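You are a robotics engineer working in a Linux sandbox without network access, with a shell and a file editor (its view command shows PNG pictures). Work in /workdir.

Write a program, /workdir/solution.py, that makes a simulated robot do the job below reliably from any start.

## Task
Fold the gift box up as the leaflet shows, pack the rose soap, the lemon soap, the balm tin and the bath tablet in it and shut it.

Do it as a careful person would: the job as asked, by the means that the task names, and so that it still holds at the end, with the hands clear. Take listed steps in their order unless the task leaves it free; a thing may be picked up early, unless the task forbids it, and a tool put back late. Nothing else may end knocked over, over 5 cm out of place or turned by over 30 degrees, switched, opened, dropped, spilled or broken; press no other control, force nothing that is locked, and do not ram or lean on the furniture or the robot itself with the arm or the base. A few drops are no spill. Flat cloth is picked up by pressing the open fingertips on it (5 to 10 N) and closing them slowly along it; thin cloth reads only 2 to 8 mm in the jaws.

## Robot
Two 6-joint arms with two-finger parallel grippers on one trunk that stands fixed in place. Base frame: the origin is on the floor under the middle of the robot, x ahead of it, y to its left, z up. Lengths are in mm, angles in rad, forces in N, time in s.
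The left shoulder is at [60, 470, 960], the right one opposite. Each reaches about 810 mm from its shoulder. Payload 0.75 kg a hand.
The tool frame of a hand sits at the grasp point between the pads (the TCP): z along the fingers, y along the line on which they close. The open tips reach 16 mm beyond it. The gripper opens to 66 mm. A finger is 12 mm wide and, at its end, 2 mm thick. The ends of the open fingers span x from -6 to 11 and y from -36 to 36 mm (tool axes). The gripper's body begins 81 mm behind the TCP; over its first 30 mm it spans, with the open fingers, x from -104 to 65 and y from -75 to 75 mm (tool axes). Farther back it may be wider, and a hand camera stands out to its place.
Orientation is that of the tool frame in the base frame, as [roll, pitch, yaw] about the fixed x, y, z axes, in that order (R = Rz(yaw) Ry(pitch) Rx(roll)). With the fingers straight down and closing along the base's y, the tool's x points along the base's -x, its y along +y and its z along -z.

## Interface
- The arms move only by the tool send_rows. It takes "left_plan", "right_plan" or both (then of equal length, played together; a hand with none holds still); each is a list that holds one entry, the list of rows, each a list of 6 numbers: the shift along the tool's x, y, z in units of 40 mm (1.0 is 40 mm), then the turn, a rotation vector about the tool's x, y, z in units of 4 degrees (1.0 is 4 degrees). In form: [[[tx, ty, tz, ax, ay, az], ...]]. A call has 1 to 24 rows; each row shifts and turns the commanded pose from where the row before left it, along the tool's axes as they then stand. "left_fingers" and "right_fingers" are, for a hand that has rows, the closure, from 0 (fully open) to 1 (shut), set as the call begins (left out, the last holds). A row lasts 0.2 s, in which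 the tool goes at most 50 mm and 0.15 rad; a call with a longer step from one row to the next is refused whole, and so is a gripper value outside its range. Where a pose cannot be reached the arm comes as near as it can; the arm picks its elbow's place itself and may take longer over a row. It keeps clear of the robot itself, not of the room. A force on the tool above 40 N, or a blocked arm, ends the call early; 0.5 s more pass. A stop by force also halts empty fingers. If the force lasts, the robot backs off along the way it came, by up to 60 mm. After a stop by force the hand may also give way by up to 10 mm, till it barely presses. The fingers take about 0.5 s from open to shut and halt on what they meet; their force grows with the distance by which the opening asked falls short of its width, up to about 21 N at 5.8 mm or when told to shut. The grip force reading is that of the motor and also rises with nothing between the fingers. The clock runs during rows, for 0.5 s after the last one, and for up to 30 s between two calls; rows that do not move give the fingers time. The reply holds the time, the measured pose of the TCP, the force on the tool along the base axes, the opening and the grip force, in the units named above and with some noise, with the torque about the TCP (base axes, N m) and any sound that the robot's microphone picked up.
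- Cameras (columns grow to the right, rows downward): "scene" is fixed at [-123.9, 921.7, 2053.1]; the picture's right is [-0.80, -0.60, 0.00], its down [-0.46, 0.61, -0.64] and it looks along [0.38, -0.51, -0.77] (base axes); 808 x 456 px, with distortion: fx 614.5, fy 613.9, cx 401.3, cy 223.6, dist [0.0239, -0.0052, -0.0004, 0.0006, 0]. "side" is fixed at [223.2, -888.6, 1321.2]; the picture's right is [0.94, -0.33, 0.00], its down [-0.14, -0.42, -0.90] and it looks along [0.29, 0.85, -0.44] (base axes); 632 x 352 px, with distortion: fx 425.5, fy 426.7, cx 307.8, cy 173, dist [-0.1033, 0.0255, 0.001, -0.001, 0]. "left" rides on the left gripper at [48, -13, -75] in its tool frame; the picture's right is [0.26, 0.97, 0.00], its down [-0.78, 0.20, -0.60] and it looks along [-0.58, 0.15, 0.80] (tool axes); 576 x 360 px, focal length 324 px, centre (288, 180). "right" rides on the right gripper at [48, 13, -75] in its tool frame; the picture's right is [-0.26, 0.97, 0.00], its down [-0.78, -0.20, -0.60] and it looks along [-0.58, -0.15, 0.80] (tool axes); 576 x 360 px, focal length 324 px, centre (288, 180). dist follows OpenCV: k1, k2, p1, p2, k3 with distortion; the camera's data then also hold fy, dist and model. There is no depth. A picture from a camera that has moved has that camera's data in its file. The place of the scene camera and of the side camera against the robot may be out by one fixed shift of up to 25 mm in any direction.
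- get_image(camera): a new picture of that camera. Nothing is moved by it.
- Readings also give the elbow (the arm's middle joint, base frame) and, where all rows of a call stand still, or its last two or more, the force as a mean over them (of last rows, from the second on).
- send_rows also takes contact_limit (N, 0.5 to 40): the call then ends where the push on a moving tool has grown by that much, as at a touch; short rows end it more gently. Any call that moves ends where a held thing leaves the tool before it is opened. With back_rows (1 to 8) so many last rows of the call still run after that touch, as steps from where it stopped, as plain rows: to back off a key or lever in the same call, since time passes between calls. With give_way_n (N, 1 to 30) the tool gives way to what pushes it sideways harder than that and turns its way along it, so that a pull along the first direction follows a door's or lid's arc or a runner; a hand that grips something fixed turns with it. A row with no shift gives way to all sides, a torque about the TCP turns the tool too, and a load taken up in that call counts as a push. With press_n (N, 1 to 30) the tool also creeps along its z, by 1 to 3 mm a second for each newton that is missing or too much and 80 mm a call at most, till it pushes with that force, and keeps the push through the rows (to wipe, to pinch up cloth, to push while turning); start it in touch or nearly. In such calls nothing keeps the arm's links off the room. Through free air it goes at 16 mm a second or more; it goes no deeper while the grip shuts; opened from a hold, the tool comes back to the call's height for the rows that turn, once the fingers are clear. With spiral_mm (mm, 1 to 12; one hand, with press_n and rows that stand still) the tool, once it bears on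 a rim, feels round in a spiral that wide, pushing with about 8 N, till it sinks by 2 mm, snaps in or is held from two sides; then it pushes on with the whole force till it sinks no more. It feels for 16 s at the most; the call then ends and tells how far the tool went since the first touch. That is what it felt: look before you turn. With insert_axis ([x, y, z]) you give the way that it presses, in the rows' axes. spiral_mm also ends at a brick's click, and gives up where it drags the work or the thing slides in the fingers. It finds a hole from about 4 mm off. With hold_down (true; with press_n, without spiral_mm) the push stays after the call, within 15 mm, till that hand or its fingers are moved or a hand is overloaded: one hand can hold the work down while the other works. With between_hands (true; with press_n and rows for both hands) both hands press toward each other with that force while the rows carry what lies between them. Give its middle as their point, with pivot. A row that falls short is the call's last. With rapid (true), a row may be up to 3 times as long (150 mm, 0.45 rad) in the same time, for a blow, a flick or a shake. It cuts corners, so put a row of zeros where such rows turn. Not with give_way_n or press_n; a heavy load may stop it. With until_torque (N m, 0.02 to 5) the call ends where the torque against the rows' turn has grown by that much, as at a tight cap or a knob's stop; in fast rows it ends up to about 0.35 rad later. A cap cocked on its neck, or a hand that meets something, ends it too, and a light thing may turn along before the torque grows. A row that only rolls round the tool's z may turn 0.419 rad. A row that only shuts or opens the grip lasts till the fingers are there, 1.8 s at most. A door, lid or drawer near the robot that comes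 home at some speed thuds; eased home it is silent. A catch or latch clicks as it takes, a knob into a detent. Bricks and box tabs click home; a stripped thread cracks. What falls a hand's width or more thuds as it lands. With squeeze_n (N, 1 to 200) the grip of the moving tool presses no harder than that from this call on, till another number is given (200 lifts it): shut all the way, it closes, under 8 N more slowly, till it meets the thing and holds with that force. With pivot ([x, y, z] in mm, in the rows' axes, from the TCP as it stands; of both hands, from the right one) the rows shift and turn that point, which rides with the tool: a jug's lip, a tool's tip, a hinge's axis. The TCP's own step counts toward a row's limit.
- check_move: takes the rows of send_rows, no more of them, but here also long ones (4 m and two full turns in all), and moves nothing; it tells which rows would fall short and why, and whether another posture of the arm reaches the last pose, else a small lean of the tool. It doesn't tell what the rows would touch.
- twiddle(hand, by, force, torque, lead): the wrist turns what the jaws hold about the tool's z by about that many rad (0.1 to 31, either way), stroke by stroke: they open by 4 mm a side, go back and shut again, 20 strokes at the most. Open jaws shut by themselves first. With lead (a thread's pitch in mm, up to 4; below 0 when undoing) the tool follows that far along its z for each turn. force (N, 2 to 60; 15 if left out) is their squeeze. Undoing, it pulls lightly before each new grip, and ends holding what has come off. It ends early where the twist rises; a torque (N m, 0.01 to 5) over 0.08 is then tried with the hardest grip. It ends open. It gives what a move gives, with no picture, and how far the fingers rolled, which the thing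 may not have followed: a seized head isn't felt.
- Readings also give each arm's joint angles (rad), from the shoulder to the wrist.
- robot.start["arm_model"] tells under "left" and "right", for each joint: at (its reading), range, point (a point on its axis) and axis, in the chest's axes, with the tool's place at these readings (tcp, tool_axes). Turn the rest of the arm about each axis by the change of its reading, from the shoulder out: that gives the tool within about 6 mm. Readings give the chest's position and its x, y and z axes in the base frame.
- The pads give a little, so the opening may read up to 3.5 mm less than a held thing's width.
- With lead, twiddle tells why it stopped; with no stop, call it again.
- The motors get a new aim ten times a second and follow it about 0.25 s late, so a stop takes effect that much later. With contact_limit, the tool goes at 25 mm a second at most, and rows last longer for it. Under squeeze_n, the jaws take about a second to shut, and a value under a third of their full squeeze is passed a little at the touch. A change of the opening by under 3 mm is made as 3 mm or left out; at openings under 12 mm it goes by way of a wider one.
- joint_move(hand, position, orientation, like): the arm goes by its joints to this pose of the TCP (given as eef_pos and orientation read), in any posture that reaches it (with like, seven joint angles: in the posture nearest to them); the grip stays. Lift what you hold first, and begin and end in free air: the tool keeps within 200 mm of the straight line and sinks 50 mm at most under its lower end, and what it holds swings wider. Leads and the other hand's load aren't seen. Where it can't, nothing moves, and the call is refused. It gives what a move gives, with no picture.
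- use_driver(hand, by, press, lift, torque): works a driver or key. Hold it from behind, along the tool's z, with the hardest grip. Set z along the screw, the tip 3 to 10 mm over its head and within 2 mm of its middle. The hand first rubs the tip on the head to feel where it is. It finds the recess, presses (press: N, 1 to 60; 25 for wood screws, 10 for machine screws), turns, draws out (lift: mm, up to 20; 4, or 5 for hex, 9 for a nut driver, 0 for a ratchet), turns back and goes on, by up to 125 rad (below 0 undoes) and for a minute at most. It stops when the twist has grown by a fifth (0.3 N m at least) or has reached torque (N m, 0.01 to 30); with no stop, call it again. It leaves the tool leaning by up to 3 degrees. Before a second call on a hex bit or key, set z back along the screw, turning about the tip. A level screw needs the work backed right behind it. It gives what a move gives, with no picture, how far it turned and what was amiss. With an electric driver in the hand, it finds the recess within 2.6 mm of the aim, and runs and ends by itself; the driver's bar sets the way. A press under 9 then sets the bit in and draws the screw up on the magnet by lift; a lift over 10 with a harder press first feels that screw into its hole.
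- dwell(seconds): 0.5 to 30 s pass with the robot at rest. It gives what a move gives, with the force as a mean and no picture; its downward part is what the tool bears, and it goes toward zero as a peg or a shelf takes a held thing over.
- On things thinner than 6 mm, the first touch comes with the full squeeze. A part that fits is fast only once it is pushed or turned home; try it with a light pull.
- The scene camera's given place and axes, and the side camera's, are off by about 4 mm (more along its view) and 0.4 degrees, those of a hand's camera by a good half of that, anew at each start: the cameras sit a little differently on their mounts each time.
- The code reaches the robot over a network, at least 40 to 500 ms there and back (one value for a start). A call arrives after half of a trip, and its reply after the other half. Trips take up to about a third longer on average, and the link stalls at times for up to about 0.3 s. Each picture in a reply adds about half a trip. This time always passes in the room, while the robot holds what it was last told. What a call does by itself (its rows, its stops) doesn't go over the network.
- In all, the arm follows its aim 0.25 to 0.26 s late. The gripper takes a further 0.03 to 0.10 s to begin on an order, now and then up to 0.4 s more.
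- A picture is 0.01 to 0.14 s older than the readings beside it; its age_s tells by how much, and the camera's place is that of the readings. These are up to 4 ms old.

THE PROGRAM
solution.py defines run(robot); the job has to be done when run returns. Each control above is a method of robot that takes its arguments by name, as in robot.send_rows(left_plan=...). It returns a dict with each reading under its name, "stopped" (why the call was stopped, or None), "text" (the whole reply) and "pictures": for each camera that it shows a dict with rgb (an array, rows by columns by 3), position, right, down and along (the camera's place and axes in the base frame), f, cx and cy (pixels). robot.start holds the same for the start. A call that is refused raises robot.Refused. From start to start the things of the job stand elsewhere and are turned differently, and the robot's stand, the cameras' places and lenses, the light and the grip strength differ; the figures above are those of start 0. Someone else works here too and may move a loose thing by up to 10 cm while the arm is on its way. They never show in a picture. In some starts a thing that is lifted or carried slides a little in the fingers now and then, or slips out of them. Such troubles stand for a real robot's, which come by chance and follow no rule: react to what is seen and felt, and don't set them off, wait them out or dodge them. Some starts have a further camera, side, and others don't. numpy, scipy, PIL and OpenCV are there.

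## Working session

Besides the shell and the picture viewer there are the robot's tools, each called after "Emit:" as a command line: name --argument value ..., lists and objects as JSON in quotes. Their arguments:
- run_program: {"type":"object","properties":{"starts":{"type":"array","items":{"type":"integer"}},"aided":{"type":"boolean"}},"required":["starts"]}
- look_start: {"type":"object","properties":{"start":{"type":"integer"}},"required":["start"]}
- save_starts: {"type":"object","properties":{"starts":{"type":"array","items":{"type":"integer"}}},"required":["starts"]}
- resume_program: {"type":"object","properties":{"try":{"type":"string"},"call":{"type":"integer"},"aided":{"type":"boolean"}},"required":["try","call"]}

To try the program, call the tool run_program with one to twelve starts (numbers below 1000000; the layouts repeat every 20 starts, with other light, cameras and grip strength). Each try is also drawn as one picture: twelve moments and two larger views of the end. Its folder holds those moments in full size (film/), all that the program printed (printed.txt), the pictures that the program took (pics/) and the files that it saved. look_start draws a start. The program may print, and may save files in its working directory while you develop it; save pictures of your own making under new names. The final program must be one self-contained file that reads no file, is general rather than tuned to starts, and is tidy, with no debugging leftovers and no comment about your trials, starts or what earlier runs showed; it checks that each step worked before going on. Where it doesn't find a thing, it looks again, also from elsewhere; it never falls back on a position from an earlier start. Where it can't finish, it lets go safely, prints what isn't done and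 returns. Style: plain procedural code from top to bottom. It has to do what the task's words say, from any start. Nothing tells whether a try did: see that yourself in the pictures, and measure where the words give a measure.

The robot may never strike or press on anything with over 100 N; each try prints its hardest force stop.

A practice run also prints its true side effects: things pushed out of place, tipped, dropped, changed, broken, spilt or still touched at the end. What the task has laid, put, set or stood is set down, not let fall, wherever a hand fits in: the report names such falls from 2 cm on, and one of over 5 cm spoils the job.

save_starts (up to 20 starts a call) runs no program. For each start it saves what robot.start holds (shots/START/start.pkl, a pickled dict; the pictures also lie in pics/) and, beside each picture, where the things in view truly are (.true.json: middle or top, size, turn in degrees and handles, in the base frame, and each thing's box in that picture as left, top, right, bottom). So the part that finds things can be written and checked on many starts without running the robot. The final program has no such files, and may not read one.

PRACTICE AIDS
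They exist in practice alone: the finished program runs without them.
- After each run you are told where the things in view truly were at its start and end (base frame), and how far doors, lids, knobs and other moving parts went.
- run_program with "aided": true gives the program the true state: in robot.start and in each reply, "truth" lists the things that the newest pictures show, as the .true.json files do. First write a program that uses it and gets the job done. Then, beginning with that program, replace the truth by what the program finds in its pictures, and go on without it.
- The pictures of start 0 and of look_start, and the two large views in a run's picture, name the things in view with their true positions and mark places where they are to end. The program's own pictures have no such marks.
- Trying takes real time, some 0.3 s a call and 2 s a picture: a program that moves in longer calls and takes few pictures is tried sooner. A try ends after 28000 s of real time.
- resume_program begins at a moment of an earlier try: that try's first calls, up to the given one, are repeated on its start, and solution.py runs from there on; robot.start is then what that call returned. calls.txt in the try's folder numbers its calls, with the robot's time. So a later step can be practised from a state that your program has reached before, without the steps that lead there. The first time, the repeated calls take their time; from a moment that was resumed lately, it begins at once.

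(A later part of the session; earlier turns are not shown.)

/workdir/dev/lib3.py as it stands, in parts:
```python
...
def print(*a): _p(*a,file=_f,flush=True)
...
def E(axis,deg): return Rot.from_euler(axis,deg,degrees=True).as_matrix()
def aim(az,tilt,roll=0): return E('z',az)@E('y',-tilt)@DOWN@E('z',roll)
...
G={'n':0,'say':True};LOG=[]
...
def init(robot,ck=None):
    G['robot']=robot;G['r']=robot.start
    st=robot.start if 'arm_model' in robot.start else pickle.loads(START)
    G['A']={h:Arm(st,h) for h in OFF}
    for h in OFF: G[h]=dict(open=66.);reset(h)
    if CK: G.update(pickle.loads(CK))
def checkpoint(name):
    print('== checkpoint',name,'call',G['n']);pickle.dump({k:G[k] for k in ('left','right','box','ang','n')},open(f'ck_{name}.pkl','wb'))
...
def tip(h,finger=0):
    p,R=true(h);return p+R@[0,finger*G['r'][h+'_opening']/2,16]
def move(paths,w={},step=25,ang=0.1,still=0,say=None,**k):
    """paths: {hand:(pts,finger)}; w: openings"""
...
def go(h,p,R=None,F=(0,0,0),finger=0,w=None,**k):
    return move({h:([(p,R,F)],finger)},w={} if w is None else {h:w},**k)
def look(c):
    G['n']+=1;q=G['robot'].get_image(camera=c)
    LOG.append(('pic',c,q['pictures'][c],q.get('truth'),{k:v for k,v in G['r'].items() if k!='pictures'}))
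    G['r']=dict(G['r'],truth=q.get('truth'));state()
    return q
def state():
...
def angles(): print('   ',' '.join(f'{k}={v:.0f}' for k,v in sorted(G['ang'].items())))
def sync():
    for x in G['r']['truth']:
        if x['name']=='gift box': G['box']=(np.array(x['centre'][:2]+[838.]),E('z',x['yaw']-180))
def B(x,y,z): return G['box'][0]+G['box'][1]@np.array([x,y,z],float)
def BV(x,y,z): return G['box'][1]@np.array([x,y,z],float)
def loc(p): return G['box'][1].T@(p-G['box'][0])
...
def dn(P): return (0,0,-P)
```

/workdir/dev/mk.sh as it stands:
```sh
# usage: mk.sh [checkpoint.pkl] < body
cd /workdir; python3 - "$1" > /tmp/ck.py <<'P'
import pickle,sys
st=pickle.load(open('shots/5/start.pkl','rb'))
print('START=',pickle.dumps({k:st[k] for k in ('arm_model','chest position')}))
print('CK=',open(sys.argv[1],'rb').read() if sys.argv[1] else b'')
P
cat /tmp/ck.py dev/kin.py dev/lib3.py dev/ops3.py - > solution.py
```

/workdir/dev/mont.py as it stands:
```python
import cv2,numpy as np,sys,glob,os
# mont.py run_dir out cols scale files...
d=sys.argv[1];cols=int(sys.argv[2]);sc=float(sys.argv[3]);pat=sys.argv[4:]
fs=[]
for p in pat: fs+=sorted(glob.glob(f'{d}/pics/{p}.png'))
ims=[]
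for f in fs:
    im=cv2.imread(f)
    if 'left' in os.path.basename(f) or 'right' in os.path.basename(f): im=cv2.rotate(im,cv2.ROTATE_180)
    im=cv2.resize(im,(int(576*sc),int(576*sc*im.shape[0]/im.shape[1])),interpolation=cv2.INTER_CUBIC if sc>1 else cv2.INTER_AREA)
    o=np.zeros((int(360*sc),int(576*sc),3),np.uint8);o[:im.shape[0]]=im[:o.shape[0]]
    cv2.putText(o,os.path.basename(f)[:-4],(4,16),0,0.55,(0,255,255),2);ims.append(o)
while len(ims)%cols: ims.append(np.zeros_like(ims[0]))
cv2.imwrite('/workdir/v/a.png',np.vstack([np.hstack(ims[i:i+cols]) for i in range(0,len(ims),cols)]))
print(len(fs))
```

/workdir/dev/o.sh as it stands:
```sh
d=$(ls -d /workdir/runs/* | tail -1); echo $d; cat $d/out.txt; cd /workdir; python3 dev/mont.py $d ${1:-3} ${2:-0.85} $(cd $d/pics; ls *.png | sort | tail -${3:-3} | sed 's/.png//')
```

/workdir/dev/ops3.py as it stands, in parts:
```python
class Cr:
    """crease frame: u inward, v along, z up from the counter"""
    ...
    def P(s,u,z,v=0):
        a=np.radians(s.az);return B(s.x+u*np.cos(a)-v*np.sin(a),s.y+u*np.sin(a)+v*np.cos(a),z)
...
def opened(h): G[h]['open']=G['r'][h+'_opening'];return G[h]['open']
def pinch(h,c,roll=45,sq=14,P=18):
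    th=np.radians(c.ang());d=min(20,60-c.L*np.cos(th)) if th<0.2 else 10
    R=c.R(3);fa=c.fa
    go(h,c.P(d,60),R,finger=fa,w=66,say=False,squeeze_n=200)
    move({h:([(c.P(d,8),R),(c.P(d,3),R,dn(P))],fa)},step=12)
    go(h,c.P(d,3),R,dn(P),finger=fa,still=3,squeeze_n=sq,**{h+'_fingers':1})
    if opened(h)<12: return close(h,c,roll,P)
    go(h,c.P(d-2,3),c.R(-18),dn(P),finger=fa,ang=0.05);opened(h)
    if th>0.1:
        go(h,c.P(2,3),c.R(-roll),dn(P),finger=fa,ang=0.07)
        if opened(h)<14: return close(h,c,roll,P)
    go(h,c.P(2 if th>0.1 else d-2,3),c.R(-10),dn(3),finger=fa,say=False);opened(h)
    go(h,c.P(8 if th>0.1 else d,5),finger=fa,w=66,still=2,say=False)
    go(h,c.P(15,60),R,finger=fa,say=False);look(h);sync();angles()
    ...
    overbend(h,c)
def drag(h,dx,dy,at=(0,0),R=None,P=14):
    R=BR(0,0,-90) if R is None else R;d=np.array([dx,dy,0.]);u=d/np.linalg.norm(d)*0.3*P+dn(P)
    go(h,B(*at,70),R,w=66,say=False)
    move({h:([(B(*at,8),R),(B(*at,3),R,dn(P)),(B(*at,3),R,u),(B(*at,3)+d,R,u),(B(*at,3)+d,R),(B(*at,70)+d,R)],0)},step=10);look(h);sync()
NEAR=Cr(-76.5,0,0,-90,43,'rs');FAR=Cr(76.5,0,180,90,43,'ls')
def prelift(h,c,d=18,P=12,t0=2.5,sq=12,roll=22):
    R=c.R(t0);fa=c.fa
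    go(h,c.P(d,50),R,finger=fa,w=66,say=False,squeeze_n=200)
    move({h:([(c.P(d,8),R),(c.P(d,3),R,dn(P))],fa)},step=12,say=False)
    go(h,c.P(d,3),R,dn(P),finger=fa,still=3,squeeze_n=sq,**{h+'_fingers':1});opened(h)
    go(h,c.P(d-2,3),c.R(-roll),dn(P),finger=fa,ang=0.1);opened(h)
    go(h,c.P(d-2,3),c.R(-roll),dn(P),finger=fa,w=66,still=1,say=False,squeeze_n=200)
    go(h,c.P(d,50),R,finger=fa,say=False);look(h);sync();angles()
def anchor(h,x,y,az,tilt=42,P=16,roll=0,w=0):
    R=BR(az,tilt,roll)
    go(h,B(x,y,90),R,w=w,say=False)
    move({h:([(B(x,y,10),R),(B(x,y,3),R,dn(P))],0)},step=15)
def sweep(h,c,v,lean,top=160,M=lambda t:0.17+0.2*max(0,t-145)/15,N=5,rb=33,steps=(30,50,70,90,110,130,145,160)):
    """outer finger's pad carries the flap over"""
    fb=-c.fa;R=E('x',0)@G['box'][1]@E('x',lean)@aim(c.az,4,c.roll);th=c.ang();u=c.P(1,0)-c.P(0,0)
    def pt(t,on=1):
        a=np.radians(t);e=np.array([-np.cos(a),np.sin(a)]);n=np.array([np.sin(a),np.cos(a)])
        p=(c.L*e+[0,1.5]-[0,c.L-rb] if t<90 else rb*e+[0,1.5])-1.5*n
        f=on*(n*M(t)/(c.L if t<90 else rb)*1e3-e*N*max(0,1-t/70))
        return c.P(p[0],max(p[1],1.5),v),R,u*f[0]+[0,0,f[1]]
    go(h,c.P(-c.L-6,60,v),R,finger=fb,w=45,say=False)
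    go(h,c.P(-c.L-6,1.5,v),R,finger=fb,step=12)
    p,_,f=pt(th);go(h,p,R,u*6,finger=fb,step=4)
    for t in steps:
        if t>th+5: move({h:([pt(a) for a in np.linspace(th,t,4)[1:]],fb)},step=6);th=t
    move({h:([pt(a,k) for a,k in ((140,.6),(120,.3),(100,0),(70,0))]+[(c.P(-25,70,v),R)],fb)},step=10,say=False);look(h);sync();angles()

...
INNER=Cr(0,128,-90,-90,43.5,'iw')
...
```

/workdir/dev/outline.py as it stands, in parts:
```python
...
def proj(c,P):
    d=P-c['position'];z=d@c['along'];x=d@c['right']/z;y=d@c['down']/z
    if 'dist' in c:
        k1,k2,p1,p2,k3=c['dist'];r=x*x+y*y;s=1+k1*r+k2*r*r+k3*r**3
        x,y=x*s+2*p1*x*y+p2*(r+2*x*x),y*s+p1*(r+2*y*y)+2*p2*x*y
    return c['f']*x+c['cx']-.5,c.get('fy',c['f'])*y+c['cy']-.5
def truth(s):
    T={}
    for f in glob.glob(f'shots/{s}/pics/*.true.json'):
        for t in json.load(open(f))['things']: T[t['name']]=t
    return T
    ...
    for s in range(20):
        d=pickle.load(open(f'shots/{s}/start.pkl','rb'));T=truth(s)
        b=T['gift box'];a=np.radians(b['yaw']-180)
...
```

View /workdir/v/a.png

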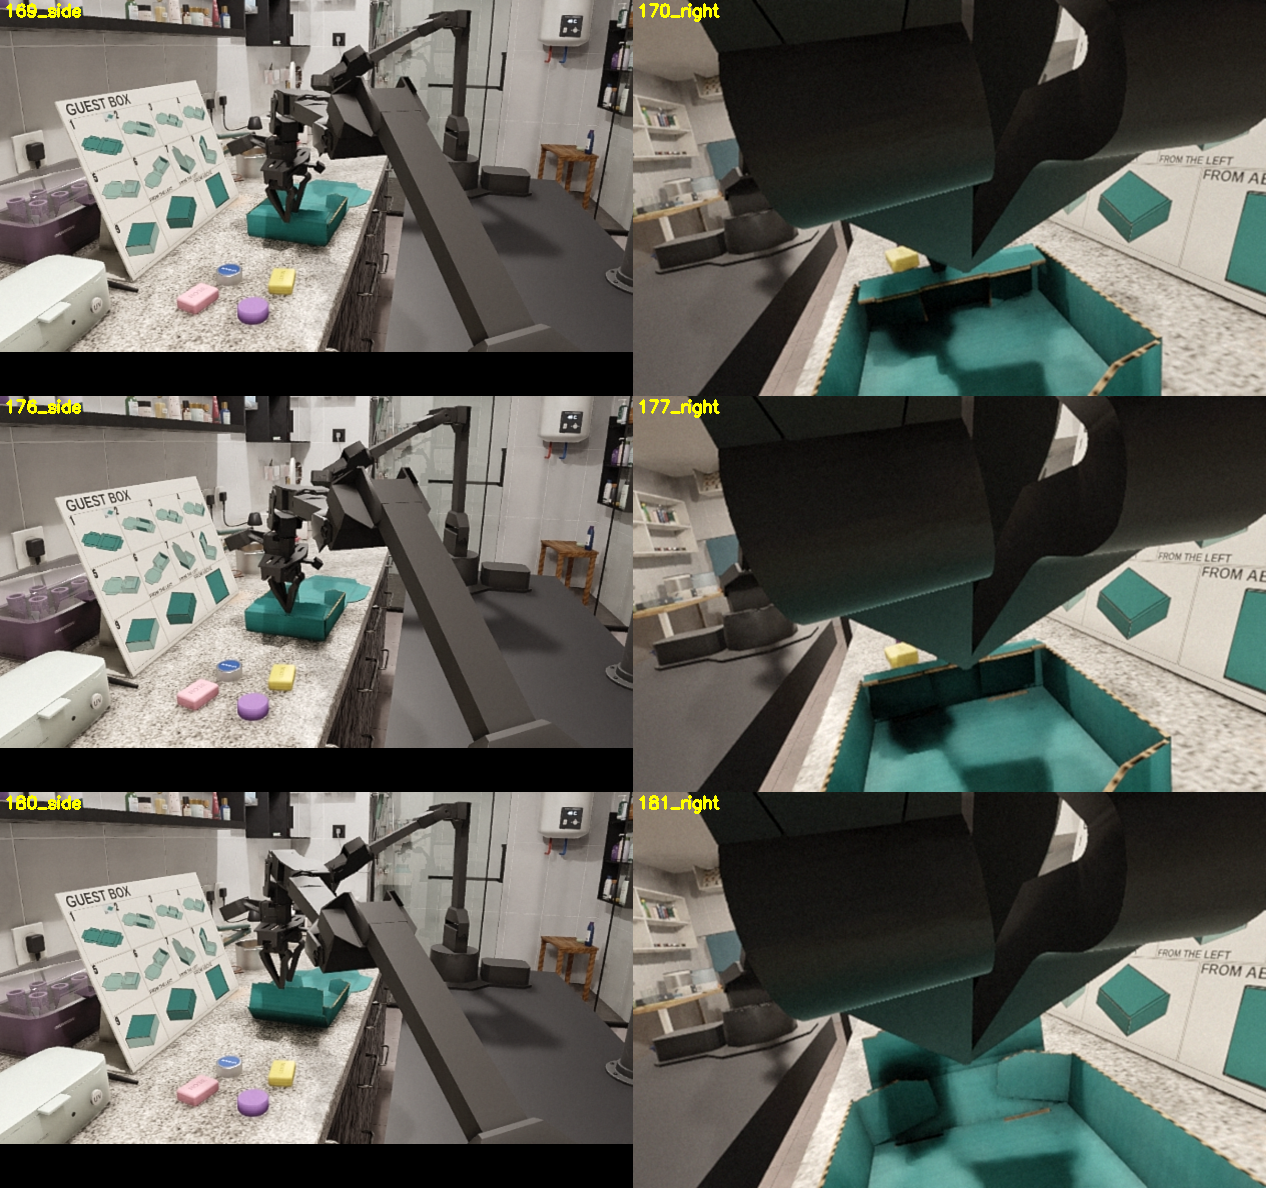

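```bash
cd /workdir; ls runs/024_start5 runs/025_start5; cat runs/024_start5/out.txt | cut -c1-150 | tail -42; head -32 runs/025_start5/out.txt | cut -c1-150
```

```text
runs/024_start5:
calls.txt
ck_pre.pkl
film
film.png
out.txt
pics
printed.txt
solution.py

runs/025_start5:
calls.txt
ck_bears.pkl
ck_ears.pkl
ck_sides.pkl
film
film.png
log.pkl
out.txt
pics
printed.txt
solution.py
r [-30  15  70] e[-3  3  0] F[ 0  1 -2] o66  | 387,-88 y2 
r [-58   0   3] e[-7  0  0] F[ 0 -1 22] o57  | 384,-88 y2 
r [-60   0   3] e[-5  0  1] F[-5 -5 18] o55  | 384,-88 y2 rs=34 
    rs=11
r [58  0  3] e[3 1 0] F[-2  0 18] o59  | 386,-88 y2 
r [60  0  3] e[1 0 2] F[4 3 8] o52  | 386,-88 y2 ls=13 
    ls=10 rs=11
== checkpoint pre call 20
l [20 35  3] e[-1  4 -1] F[ 0  2 21] o0  | 381,-90 y2 
r [-126  -25    2] e[0 2 2] F[-1 -2  6] o44  | 381,-90 y2 
r [-119  -25    2] e[0 2 2] F[-9 -3  4] o46  | 381,-90 y2 
r [-114  -25   12] e[-2  1  0] F[-8 -2 -3] o46  | 381,-90 y2 rs=22 
r [-105  -25   23] e[-3  1  2] F[-8 -1 -1] o46  | 381,-90 y2 rs=44 
r [-93 -25  31] e[10  3  7] F[-7 -1  1] o45  | 381,-90 y2 rs=83 
r [-78 -25  34] e[20 -4  4] F[-8 -1  0] o45  | 383,-91 y4 rs=117 
r [-67 -25  33] e[22 -9  2] F[-7  0  4] o45  | 383,-91 y4 rs=135 
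r [-56 -25  28] e[16 -9  2] F[-10  -3  12] o46  | 383,-91 y4 rs=144 rbe=-18 rfe=-18 
r [-50 -25  22] e[14 -8  2] F[-6 -4 17] o45  | 383,-91 y4 rs=154 rbe=-51 rfe=-51 
r [-46 -25  14] e[12 -9  5] F[-8 -7 25] o45  | 383,-91 y4 rs=162 rbe=-79 rfe=-79 
    ls=10 rbe=-38 rfe=-38 rs=87
l [20 35  3] e[-2  3 -1] F[-1  3 20] o0  | 381,-90 y2 
r [-126  -25    2] e[0 2 2] F[-1 -2  7] o44  | 381,-90 y2 
r [-119  -25    2] e[0 2 2] F[-11  -4   6] o46  | 381,-90 y2 
r [-114  -25   12] e[-3  1 -1] F[-7 -1 -2] o46  | 381,-90 y2 rs=20 
r [-105  -25   23] e[-7  1 -3] F[-9 -2 -3] o46  | 381,-90 y2 rs=35 
r [-93 -25  31] e[-5  2  1] F[-10  -4   4] o46  | 381,-90 y2 rs=62 
r [-78 -25  34] e[1 3 2] F[-7  0  1] o45  | 381,-90 y2 rs=92 
r [-67 -25  33] e[1 3 2] F[-6  0  3] o45  | 381,-90 y2 rs=112 
r [-56 -25  28] e[1 3 0] F[-6 -1  4] o45  | 381,-90 y2 rs=134 
r [-50 -25  22] e[-3  3  4] F[-9 -4 14] o46  | 381,-90 y2 rs=140 rbe=-10 rfe=-10 
r [-46 -25  14] e[-4  3  8] F[-12  -7  24] o46  | 381,-90 y2 rs=149 rbe=-32 rfe=-32 
    ls=10 rbe=-20 rfe=-20 rs=80
l [20 35 80] e[-2  1  0] F[ 0  0 -2] o0  | 378,-86 y3 
l [-20  35   3] e[-2  2 -1] F[-1  1 19] o0  | 378,-86 y3 
r [126 -25   1] e[0 2 3] F[ 0 -2  8] o45  | 378,-86 y3 ls=8 
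r [119 -25   1] e[-2  4  3] F[11  4  1] o46  | 378,-86 y3 
r [114 -25  12] e[0 4 3] F[ 9  3 -1] o46  | 378,-86 y2 ls=22 
r [105 -25  23] e[ 3  0 -1] F[12  3 -3] o46  | 376,-87 y1 ls=35 
r [ 93 -25  31] e[3 0 4] F[10  3  0] o46  | 376,-87 y1 ls=59 
r [ 78 -25  34] e[-2  2  3] F[8 1 1] o45  | 376,-87 y1 ls=87 
r [ 67 -25  33] e[-4  3  3] F[6 0 3] o45  | 376,-87 y1 ls=110 
r [ 56 -25  28] e[-6  3  1] F[4 1 4] o45  | 376,-87 y1 ls=134 
r [ 50 -25  22] e[-1  4  7] F[4 1 8] o45  | 376,-87 y1 ls=136 lbe=-3 lfe=-3 
r [ 46 -25  14] e[ 1  3 12] F[ 6  1 17] o45  | 376,-87 y1 ls=143 lbe=-16 lfe=-16 
    lbe=-6 lfe=-6 ls=78 rbe=-20 rfe=-20 rs=80
== checkpoint sides call 55
r [ 100 -106   14] e[-1  1 -1] F[1 0 2] o0  | 375,-87 y1 lbe=-1 
r [  82 -114   14] e[-1  1 -1] F[ 5  1 -1] o0  | 375,-87 y1 lbe=15 ls=86 
r [  55 -108   14] e[-3  4 -1] F[ 5  1 -1] o0  | 375,-87 y1 lbe=53 ls=90 
r [ 40 -84  14] e[-3  4 -1] F[-2 -3  0] o0  | 375,-87 y1 lbe=92 ls=78 
r [ 42 -65  14] e[-2  3 -1] F[-4 -2  1] o0  | 375,-87 y1 lbe=118 
r [ 49 -55  14] e[-1  2 -1] F[-4 -2  0] o0  | 375,-87 y1 lbe=135 ls=74 
```

```bash
cd /workdir; cat > dev/orth2.py <<'E'
import sys;sys.path.insert(0,'dev')
from outline import *
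ims=[];S=0.55
for s in map(int,sys.argv[1:]):
    d=pickle.load(open(f'shots/{s}/start.pkl','rb'));T=truth(s);c=d['pictures']['scene']
    gy,gx=np.meshgrid(np.arange(700*S,-700*S,-1)/S,np.arange(800*S,50*S,-1)/S)
    u,v=proj(c,np.stack([gx,gy,gx*0+838],-1));im=cv2.remap(c['rgb'],u.astype('f4'),v.astype('f4'),cv2.INTER_CUBIC)[...,::-1].copy()
    for x in range(100,800,100): cv2.line(im,(0,int((800-x)*S)),(12,int((800-x)*S)),(0,255,255));cv2.putText(im,str(x),(14,int((800-x)*S)+4),0,.4,(0,255,255))
    for y in range(-600,700,200): cv2.putText(im,str(y),(int((700-y)*S)-8,im.shape[0]-4),0,.4,(0,255,255))
    cv2.putText(im,str(s),(60,20),0,.7,(0,0,255),2);ims.append(im)
cv2.imwrite('v/a.png',np.vstack([np.hstack(ims[i:i+2]) for i in range(0,len(ims),2)]))
E
python3 dev/orth2.py 1 4 9 15 16 19
```

```text
(no output)
```

View /workdir/v/a.png

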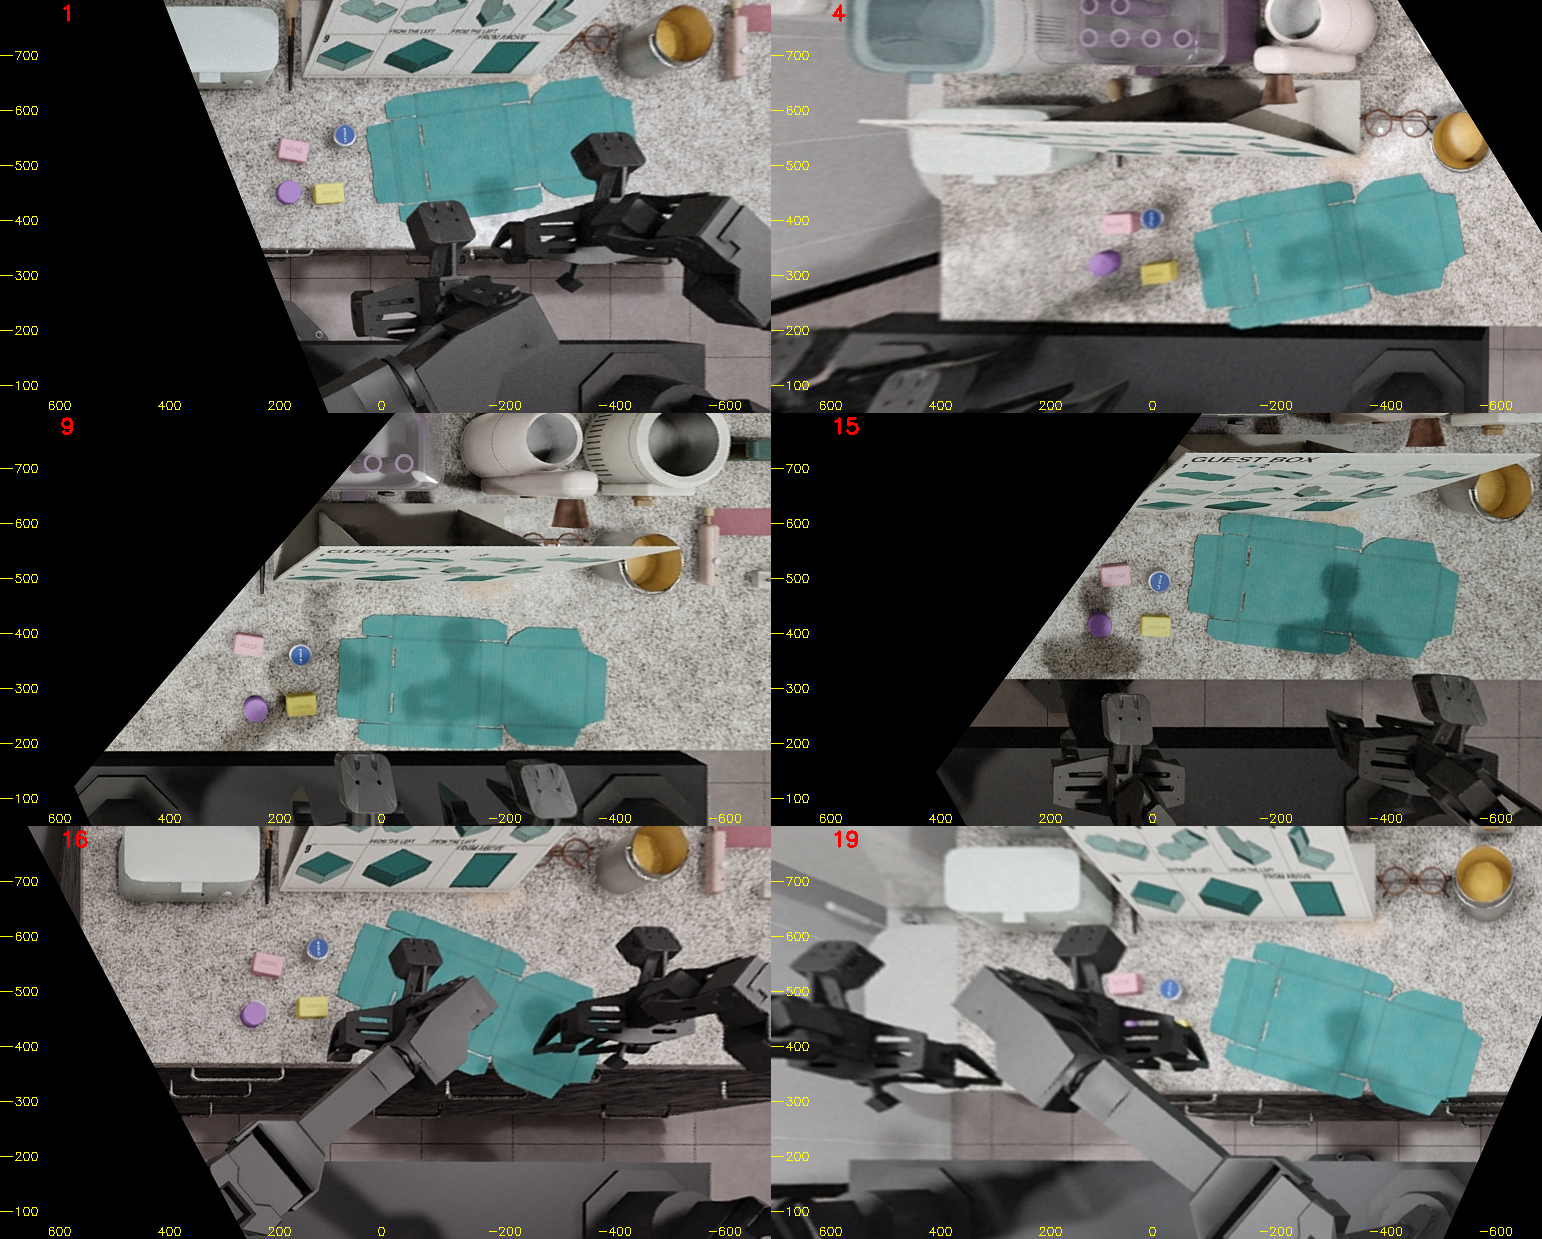

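```bash
cd /workdir; cp dev/ops3.py dev/ops3_old.py; python3 - <<'E'
s=open('dev/ops3.py').read()
head=s[:s.index('def pinch(')]+s[s.index('def drag('):s.index('def prelift(')]+s[s.index('def anchor('):s.index('def sweep(')]
s=head+'''
FRONT=Cr(0,81.5,-90,-90,90,'fw');INNER=Cr(0,128,-90,-90,43.5,'iw')
def other(h): return 'left' if h=='right' else 'right'
def held(h):
    p,R=G[h]['want'];return p+R@[0,0,16],R
def leanR(c,tilt,lean): return G['box'][1]@E('x',lean)@aim(c.az,tilt,c.roll)
def catch(h,c,v=0,tilt=8,lean=0,N=8,M=0.15,steps=(25,50,75),w=45,P=3,PA=16,R=None):
    fb=-c.fa;u=c.P(1,0)-c.P(0,0);R=leanR(c,tilt,lean) if R is None else R;th=0;o=other(h);pa,Ra=held(o)
    go(h,c.P(-c.L-8,60,v),R,finger=fb,w=w,say=False)
    move({h:([(c.P(-c.L-8,6,v),R),(c.P(-c.L-8,0,v),R,dn(12))],fb)},step=12,say=False)
    z0=loc(tip(h,fb))[2]
    move({h:([(c.P(-c.L-8,z0,v),R,dn(P)),(c.P(-c.L+2,z0,v),R,u*P+dn(P))],fb)},step=3,say=False)
    move({h:([(c.P(-c.L,z0,v),R,u*N+dn(P))],fb),o:([(pa,Ra,dn(PA)-u*N*0.4)],0)},step=4,still=1)
    du=(tip(h,fb)-c.P(-c.L,0))@u;print('z0 %.1f du %.1f'%(z0,du))
    def pt(t,on=1,out=0):
        a=np.radians(t);e=np.array([-np.cos(a),np.sin(a)]);n=np.array([np.sin(a),np.cos(a)])
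        p=(c.L+out)*e+[du,z0]
        f=on*(n*M*min(1,t/20)/c.L*1e3-e*N)
        return c.P(p[0],p[1],v),R,u*f[0]+[0,0,f[1]]
    for t in steps: move({h:([pt(a) for a in np.linspace(th,t,5)[1:]],fb),o:([(pa,Ra,dn(PA)-0.4*u*(pt(t)[2]@u))],0)},step=6,say=t==steps[-1]);th=t
    move({h:([pt(th,0.3,0),pt(th-15,0,6),pt(th-35,0,14)],fb),o:([(pa,Ra,dn(PA))],0)},step=6)
    return du,z0,R
def sweep(h,c,v,du,z0,R,th=35,rb=30,steps=(90,130,145,155,163),Mend=0.7):
    fb=-c.fa;u=c.P(1,0)-c.P(0,0)
    def pt(t,on=1):
        a=np.radians(t);e=np.array([-np.cos(a),np.sin(a)]);n=np.array([np.sin(a),np.cos(a)])
        p=(c.L*e-[0,c.L-rb] if t<90 else rb*e)+[du,1.5+z0]-1.5*n
        f=on*n*np.interp(t,(130,163),(0.13,Mend))/(c.L if t<90 else rb)*1e3
        return c.P(p[0],p[1],v),R,u*f[0]+[0,0,f[1]]
    go(h,c.P(-c.L-6+du,z0+10,v),R,finger=fb,step=12,say=False)
    for t in steps: move({h:([pt(a) for a in np.linspace(th,t,4)[1:]],fb)},step=6,say=t>140);th=t
    move({h:([pt(a,k) for a,k in ((150,.3),(130,.5),(110,.2),(90,0),(70,0))]+[(c.P(-25,75,v),R)],fb)},step=10,say=False);look(h);sync();angles()
def side(h,c,v,lean,**k):
    sweep(h,c,v,*catch(h,c,v,lean=lean),**k)
def ear(h,sx,sy,lean=22,z=18):
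    R=G['box'][1]@E('x',-sy*lean)@aim(0,0,90*sy);fi=1 if R[:,1]@BV(-sx,0,0)>0 else -1
    def Q(a,b,dz=0): return B(sx*(76.5-a),sy*(78.3+b),z+dz),R
    go(h,*Q(-52,30,55),finger=fi,w=0,say=False)
    move({h:([Q(-52,14)],fi)},step=15,say=False)
    move({h:([Q(-25,28),Q(0,35),Q(20,32),Q(30,20)],fi)},step=10,say=False)
    move({h:([Q(32,10),Q(32,0),Q(32,-12)],fi)},w={h:45},step=6)
    move({h:([Q(2,-16)],-fi)},step=6)
    move({h:([Q(2,-28)],-fi)},w={h:28},step=4)
    move({h:([Q(2,-32)],-fi)},w={h:10},step=4,still=1)
    move({h:([Q(2,-28)],-fi)},w={h:28},step=4,say=False)
    move({h:([Q(2,-16)],-fi)},w={h:45},step=4)
    move({h:([Q(-10,-10),Q(-10,12),Q(-10,30,55)],-fi)},step=10,say=False);look(h);sync();angles()
'''
open('dev/ops3.py','w').write(s)
E
sh dev/mk.sh <<'E'
def run(robot):
    init(robot);state();sync()
    anchor('left',0,35,-90)
    side('right',NEAR,-25,20)
    go('right',B(-60,-150,120),say=False)
    p,R=held('left');d=BV(-35,15,0)
    move({'left':([(p,R,d/8+dn(16)),(p+d,R,d/8+dn(16)),(p+d,R,dn(16))],0)},step=8);sync()
    side('right',FAR,-25,20)
    checkpoint('sides')
    ear('right',1,-1);ear('right',-1,-1)
    checkpoint('bears')
E
```

```text
(no output)
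```

Emit:
run_program --starts '[5]' --aided true

```text
start 5: the program ran to its end; ended at 106 s after 58 calls; force stops 0; side effects: guest box is still touched; picture: runs/032_start5/film.png
truly, at the start (base frame, mm): gift box middle [410.0, -100.0, 839.0], turned 180.0 degrees; rose soap middle [441.0, 216.0, 847.0], turned -105.0 degrees; gift box inside top [410.0, -102.0, 841.0], turned 180.0 degrees; lemon soap middle [341.0, 139.0, 847.0], turned -80.0 degrees; balm tin middle [426.0, 142.0, 847.0], turned -7.0 degrees; bath tablet middle [355.0, 224.0, 847.0], turned -4.0 degrees; gift box right front ear middle [312.0, 5.0, 839.0], turned to -0.0 degrees (shut 90.0, open 0.0); gift box right side middle [312.0, -100.0, 839.0], turned to 0.0 degrees (shut 90.0, open 0.0); gift box front wall middle [410.0, 3.0, 839.0], turned to -0.0 degrees (shut 90.0, open 0.0); gift box wall top middle [410.0, 28.0, 839.0], turned to 0.0 degrees (shut 90.0, open 0.0); gift box inner wall middle [410.0, 52.0, 839.0], turned to 0.0 degrees (shut 90.0, open 0.0); gift box right back ear middle [312.0, -203.0, 839.0], turned to 0.0 degrees (shut 90.0, open 0.0); UV steriliser start button middle [543.0, 300.0, 868.0], slid to -0.0 (shut 0.0, open 2.0); gift box back wall middle [410.0, -204.0, 839.0], turned to -0.0 degrees (shut 90.0, open 0.0); gift box left front ear middle [508.0, 5.0, 839.0], turned to -0.0 degrees (shut 90.0, open 0.0); gift box left side middle [508.0, -100.0, 839.0], turned to 0.0 degrees (shut 90.0, open 0.0)
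truly, at the end (base frame, mm): gift box middle [376.0, -84.0, 839.0], turned -178.0 degrees; rose soap middle [441.0, 216.0, 847.0], turned -105.0 degrees; gift box inside top [376.0, -85.0, 841.0], turned -178.0 degrees; lemon soap middle [341.0, 139.0, 847.0], turned -80.0 degrees; balm tin middle [426.0, 142.0, 847.0], turned -7.0 degrees; bath tablet middle [355.0, 224.0, 847.0], turned -4.0 degrees; gift box front wall middle [372.0, 19.0, 840.0], turned to 0.0 degrees (shut 90.0, open 0.0); gift box wall top middle [371.0, 44.0, 840.0], turned to -0.0 degrees (shut 90.0, open 0.0); gift box right back ear middle [282.0, -190.0, 840.0], turned to 0.0 degrees (shut 90.0, open 0.0); gift box inner wall middle [370.0, 69.0, 840.0], turned to -0.0 degrees (shut 90.0, open 0.0); gift box back wall middle [380.0, -187.0, 840.0], turned to 0.0 degrees (shut 90.0, open 0.0); gift box left side middle [474.0, -80.0, 839.0], turned to 0.0 degrees (shut 90.0, open 0.0); gift box right side middle [278.0, -88.0, 840.0], turned to 0.2 degrees (shut 90.0, open 0.0); gift box left front ear middle [470.0, 25.0, 840.0], turned to 0.0 degrees (shut 90.0, open 0.0); gift box right front ear middle [274.0, 18.0, 840.0], turned to 0.0 degrees (shut 90.0, open 0.0); gift box right lid wing middle [295.0, -291.0, 840.0], turned to 0.0 degrees (shut 90.0, open 0.0)
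truly, parts that move: gift box right front ear turns from 90 (shut) to 0 (open) degrees: -0 at the start, -0 to -0 on the way, 0 at the end; gift box right side turns from 90 (shut) to 0 (open) degrees: 0 at the start, 0 to 0.2 on the way, 0.2 at the end; gift box front wall turns from 90 (shut) to 0 (open) degrees: -0 at the start, -0 to 0.1 on the way, 0 at the end; gift box wall top turns from 90 (shut) to 0 (open) degrees: 0 at the start, 0 to 0 on the way, -0 at the end; gift box inner wall turns from 90 (shut) to 0 (open) degrees: 0 at the start, 0 to 0 on the way, -0 at the end; gift box right back ear turns from 90 (shut) to 0 (open) degrees: 0 at the start, 0 to 0 on the way, 0 at the end; UV steriliser start button slides from 0 (shut) to 2 (open) mm: -0 at the start, -0 to -0 on the way, -0 at the end; gift box back wall turns from 90 (shut) to 0 (open) degrees: -0 at the start, -0 to -0 on the way, 0 at the end
```

```bash
cd /workdir; sh dev/o.sh 2 1.1 4
```

```text
/workdir/runs/032_start5
l [ 0 35  3] e[ 0  3 -1] F[-1  2 22] o0  | 410,-100 y0 
r [-120  -25    3] e[ 1 -2  1] F[-8  1  2] o46 l [ 0 35  3] e[ 0  3 -1] F[ 5  1 20] o0  | 411,-101 y0 
z0 3.4 du 1.3
r [-86 -25  45] e[ 10 -12  -8] F[-4 -2  0] o45 l [ 0 35  3] e[ 0  3 -1] F[ 3  2 20] o0  | 411,-101 y0 
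r [-119  -25   40] e[0 1 0] F[ 3  2 -1] o45 l [ 0 35  3] e[ 0  3 -1] F[ 0  2 20] o0  | 411,-101 y0 
r [-51 -25  23] e[ 13 -17 -11] F[-3 -1  0] o45  | 411,-101 y0 
r [-49 -25  19] e[ 11 -19 -13] F[-4 -2  9] o45  | 411,-101 y0 
r [-47 -25  15] e[ 10 -19  -9] F[-6 -6 22] o45  | 411,-101 y0 
    
l [-36  51   3] e[2 6 0] F[ 4 -2 12] o0  | 382,-84 y3 
r [119  25   4] e[-5  6  0] F[ 4 -3  6] o46 l [-5 34  3] e[1 7 0] F[-2 -3  9] o0  | 378,-84 y3 
z0 3.9 du 4.7
r [83 25 45] e[-25  11 -17] F[5 3 0] o45 l [-5 34  3] e[0 7 0] F[-3  0 12] o0  | 376,-83 y2 
r [115  25  40] e[-1  1 -2] F[-6 -4  0] o45 l [-5 34  3] e[0 7 0] F[ 1  1 14] o0  | 376,-83 y2 
r [48 25 24] e[-12   8   4] F[14  9 13] o45  | 376,-84 y2 
r [45 25 19] e[-11   9   8] F[16 10 20] o45  | 376,-84 y2 
r [44 25 16] e[-9  9 12] F[16  9 28] o45  | 376,-84 y2 
    
== checkpoint sides call 36
r [ 44 -66  18] e[-2  1 -2] F[-3 -2  1] o44  | 376,-84 y2 
r [ 75 -62  18] e[-2  2 -1] F[ 4  1 -1] o44  | 376,-84 y2 
r [ 74 -50  18] e[-3  1 -3] F[-4 -2  0] o28  | 376,-84 y2 
r [ 75 -46  18] e[-5  3 -3] F[-4 -2  1] o9  | 376,-84 y2 
r [ 75 -62  18] e[-1  2  0] F[ 4  2 -1] o45  | 376,-84 y2 
    
r [-44 -66  18] e[-1  1 -2] F[-2 -2  2] o45  | 376,-84 y2 
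r [-75 -62  18] e[-2  1 -2] F[-2 -2  0] o45  | 376,-84 y2 
r [-74 -50  18] e[-1  0 -2] F[-2 -2  1] o27  | 376,-84 y2 
r [-75 -46  18] e[-1  0 -1] F[ 3  2 -2] o10  | 376,-84 y2 
r [-75 -62  18] e[-2  2 -1] F[ 2  4 -1] o45  | 376,-84 y2 
    
== checkpoint bears call 58
4
```

```bash
cd /workdir; sh dev/mk.sh <<'E'
def run(robot):
    init(robot);state();sync()
    anchor('left',0,35,-90)
    h='right';c=NEAR;v=-25;fb=-c.fa;u=c.P(1,0)-c.P(0,0);R=leanR(c,8,20)
    go(h,c.P(-c.L-8,60,v),R,finger=fb,w=45,say=False)
    move({h:([(c.P(-c.L-8,6,v),R),(c.P(-c.L-8,0,v),R,dn(12))],fb)},step=12)
    z0=loc(tip(h,fb))[2];look(h)
    move({h:([(c.P(-c.L-8,z0,v),R,dn(3)),(c.P(-c.L+2,z0,v),R,u*3+dn(3))],fb)},step=3);look(h)
    go(h,c.P(-c.L,z0,v),R,u*8+dn(3),finger=fb,still=1);look(h)
    for z in (0,2,4,6,8,11):
        go(h,c.P(-c.L,z0+z,v),R,u*8,finger=fb)
        if z==4: look(h)
E
```

```text
(no output)
```

Emit:
run_program --starts '[5]' --aided true

```text
start 5: the program ran to its end; ended at 22 s after 16 calls; force stops 0; side effects: guest box is still touched; picture: runs/033_start5/film.png
truly, at the start (base frame, mm): gift box middle [410.0, -100.0, 839.0], turned 180.0 degrees; rose soap middle [441.0, 216.0, 847.0], turned -105.0 degrees; gift box inside top [410.0, -102.0, 841.0], turned 180.0 degrees; lemon soap middle [341.0, 139.0, 847.0], turned -80.0 degrees; balm tin middle [426.0, 142.0, 847.0], turned -7.0 degrees; bath tablet middle [355.0, 224.0, 847.0], turned -4.0 degrees; gift box right front ear middle [312.0, 5.0, 839.0], turned to -0.0 degrees (shut 90.0, open 0.0); gift box right side middle [312.0, -100.0, 839.0], turned to 0.0 degrees (shut 90.0, open 0.0); gift box front wall middle [410.0, 3.0, 839.0], turned to -0.0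 degrees (shut 90.0, open 0.0); gift box wall top middle [410.0, 28.0, 839.0], turned to 0.0 degrees (shut 90.0, open 0.0); gift box inner wall middle [410.0, 52.0, 839.0], turned to 0.0 degrees (shut 90.0, open 0.0); gift box right back ear middle [312.0, -203.0, 839.0], turned to 0.0 degrees (shut 90.0, open 0.0); UV steriliser start button middle [543.0, 300.0, 868.0], slid to -0.0 (shut 0.0, open 2.0); gift box back wall middle [410.0, -204.0, 839.0], turned to -0.0 degrees (shut 90.0, open 0.0); gift box left front ear middle [508.0, 5.0, 839.0], turned to -0.0 degrees (shut 90.0, open 0.0); gift box left side middle [508.0, -100.0, 839.0], turned to 0.0 degrees (shut 90.0, open 0.0)
truly, at the end (base frame, mm): gift box middle [413.0, -100.0, 839.0], turned -178.0 degrees; rose soap middle [441.0, 216.0, 847.0], turned -105.0 degrees; gift box inside top [413.0, -102.0, 841.0], turned -178.0 degrees; lemon soap middle [341.0, 139.0, 847.0], turned -80.0 degrees; balm tin middle [426.0, 142.0, 847.0], turned -7.0 degrees; bath tablet middle [355.0, 224.0, 847.0], turned -4.0 degrees; gift box right side middle [315.0, -103.0, 839.0], turned to -0.0 degrees (shut 90.0, open 0.0); gift box front wall middle [410.0, 3.0, 840.0], turned to 0.1 degrees (shut 90.0, open 0.0); gift box right back ear middle [319.0, -206.0, 840.0], turned to 0.0 degrees (shut 90.0, open 0.0); gift box wall top middle [410.0, 28.0, 840.0], turned to -0.0 degrees (shut 90.0, open 0.0); gift box inner wall middle [409.0, 52.0, 840.0], turned to -0.0 degrees (shut 90.0, open 0.0); gift box left side middle [512.0, -97.0, 840.0], turned to 0.0 degrees (shut 90.0, open 0.0); gift box back wall middle [417.0, -204.0, 840.0], turned to 0.0 degrees (shut 90.0, open 0.0); gift box right front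 ear middle [312.0, 2.0, 840.0], turned to 0.1 degrees (shut 90.0, open 0.0); gift box left front ear middle [508.0, 8.0, 840.0], turned to 0.0 degrees (shut 90.0, open 0.0); gift box right lid wing middle [331.0, -307.0, 840.0], turned to 0.0 degrees (shut 90.0, open 0.0)
truly, parts that move: gift box right front ear turns from 90 (shut) to 0 (open) degrees: -0 at the start, -0 to 0.1 on the way, 0.1 at the end; gift box right side turns from 90 (shut) to 0 (open) degrees: 0 at the start, 0 to 0 on the way, -0 at the end; gift box front wall turns from 90 (shut) to 0 (open) degrees: -0 at the start, -0 to 0.1 on the way, 0.1 at the end; gift box wall top turns from 90 (shut) to 0 (open) degrees: 0 at the start, 0 to 0 on the way, -0 at the end; gift box inner wall turns from 90 (shut) to 0 (open) degrees: 0 at the start, 0 to 0 on the way, -0 at the end; gift box right back ear turns from 90 (shut) to 0 (open) degrees: 0 at the start, 0 to 0 on the way, 0 at the end; UV steriliser start button slides from 0 (shut) to 2 (open) mm: -0 at the start, -0 to -0 on the way, -0 at the end; gift box back wall turns from 90 (shut) to 0 (open) degrees: -0 at the start, -0 to -0 on the way, 0 at the end
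```

```bash
cd /workdir; sh dev/o.sh 2 1.2 4
```

```text
/workdir/runs/033_start5
l [ 0 35  3] e[ 0  3 -1] F[-1  2 22] o0  | 410,-100 y0 
r [-128  -25    0] e[-1 -2  3] F[-3 -6 30] o45  | 410,-100 y0 
r [-118  -25    3] e[-9 -1  0] F[-13  -8  14] o46  | 410,-100 y0 
r [-120  -25    3] e[ 3 -3  1] F[-5  2  1] o46  | 412,-100 y1 
r [-120  -25    3] e[ 3 -3  1] F[-7  0  0] o46  | 413,-100 y1 
r [-120  -25    5] e[ 3 -4 -1] F[-7 -1 -3] o46  | 413,-100 y1 
r [-120  -25    7] e[18 -6  4] F[ 0 -1 -2] o45  | 413,-100 y2 
r [-120  -25    9] e[19 -5  4] F[ 0  0 -2] o45  | 413,-100 y2 
r [-120  -25   11] e[19 -5  4] F[ 0 -1 -3] o45  | 413,-100 y2 
r [-120  -25   14] e[20 -5  4] F[ 0  0 -2] o45  | 413,-100 y2 
4
```

View /workdir/v/a.png

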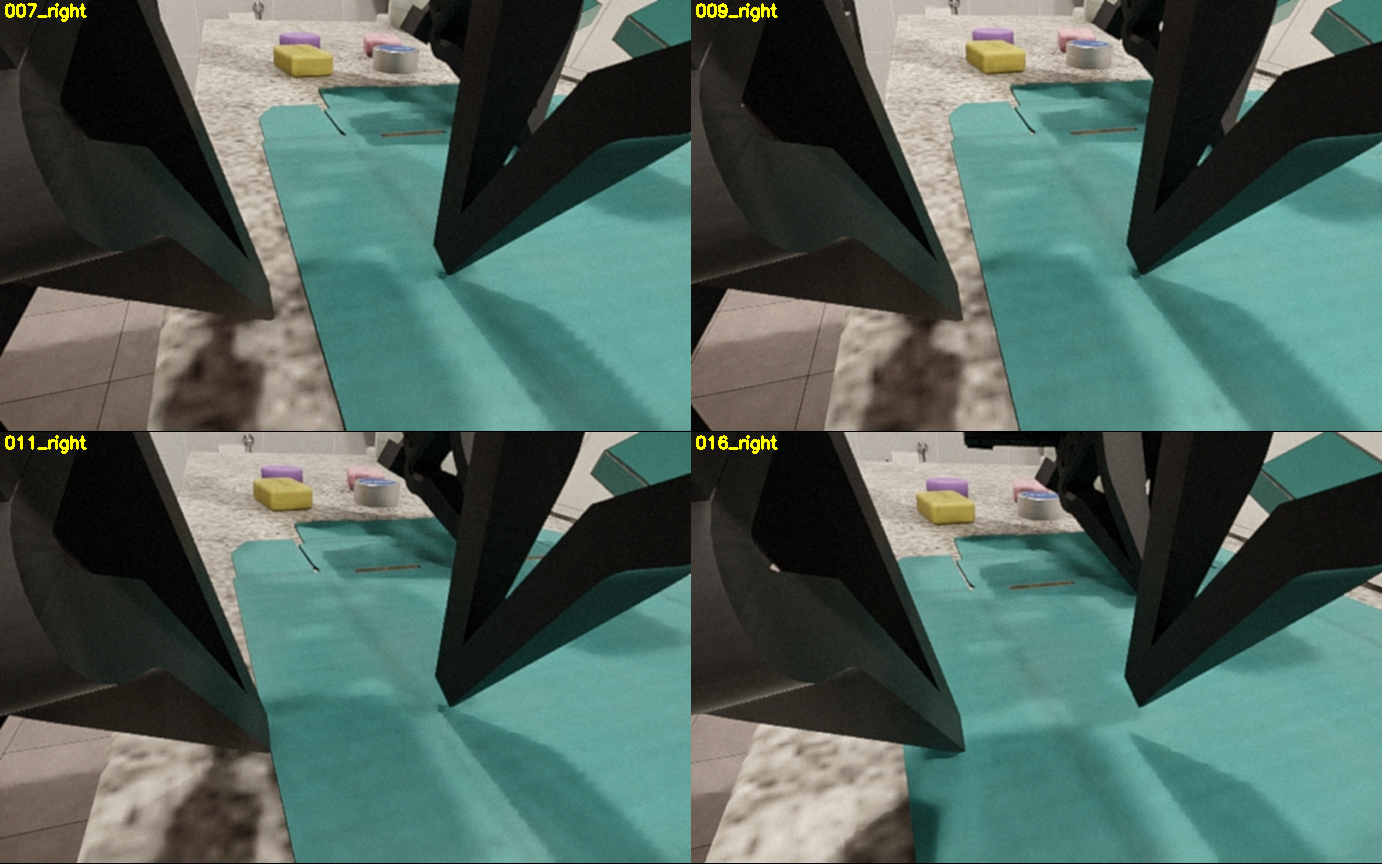

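```bash
cd /workdir; sh dev/mk.sh <<'E'
def run(robot):
    init(robot);state();sync()
    anchor('left',0,35,-90,P=20);pa,Ra=held('left')
    h='right';c=NEAR;v=-30;fb=-c.fa
    for lean,tilt,N in ((0,8,8),(0,8,12),(20,8,13),(10,8,9),(-8,8,9),(20,4,9),(0,4,9),(20,16,10),(0,16,10)):
        u=c.P(1,0)-c.P(0,0);R=leanR(c,tilt,lean)
        go(h,c.P(-c.L-8,20,v),R,finger=fb,w=66,say=False)
        move({h:([(c.P(-c.L-8,6,v),R),(c.P(-c.L-8,0,v),R,dn(8))],fb)},step=12,say=False)
        z0=loc(tip(h,fb))[2]
        move({h:([(c.P(-c.L-8,z0,v),R,dn(3)),(c.P(-c.L+2,z0,v),R,u*4+dn(3))],fb)},step=3,say=False)
        move({h:([(c.P(-c.L,z0,v),R,u*N+dn(3))],fb),'left':([(pa,Ra,dn(20)-u*N*0.5)],0)},still=1,say=False)
        print(lean,tilt,N,'z0 %.1f'%z0,loc(tip(h,fb)))
        go(h,c.P(-c.L,z0+8,v),R,u*N+[0,0,1],finger=fb,step=2)
        move({h:([(c.P(-c.L-8,z0+8,v),R)],fb),'left':([(pa,Ra,dn(20))],0)},say=False);sync()
E
```

```text
(no output)
```

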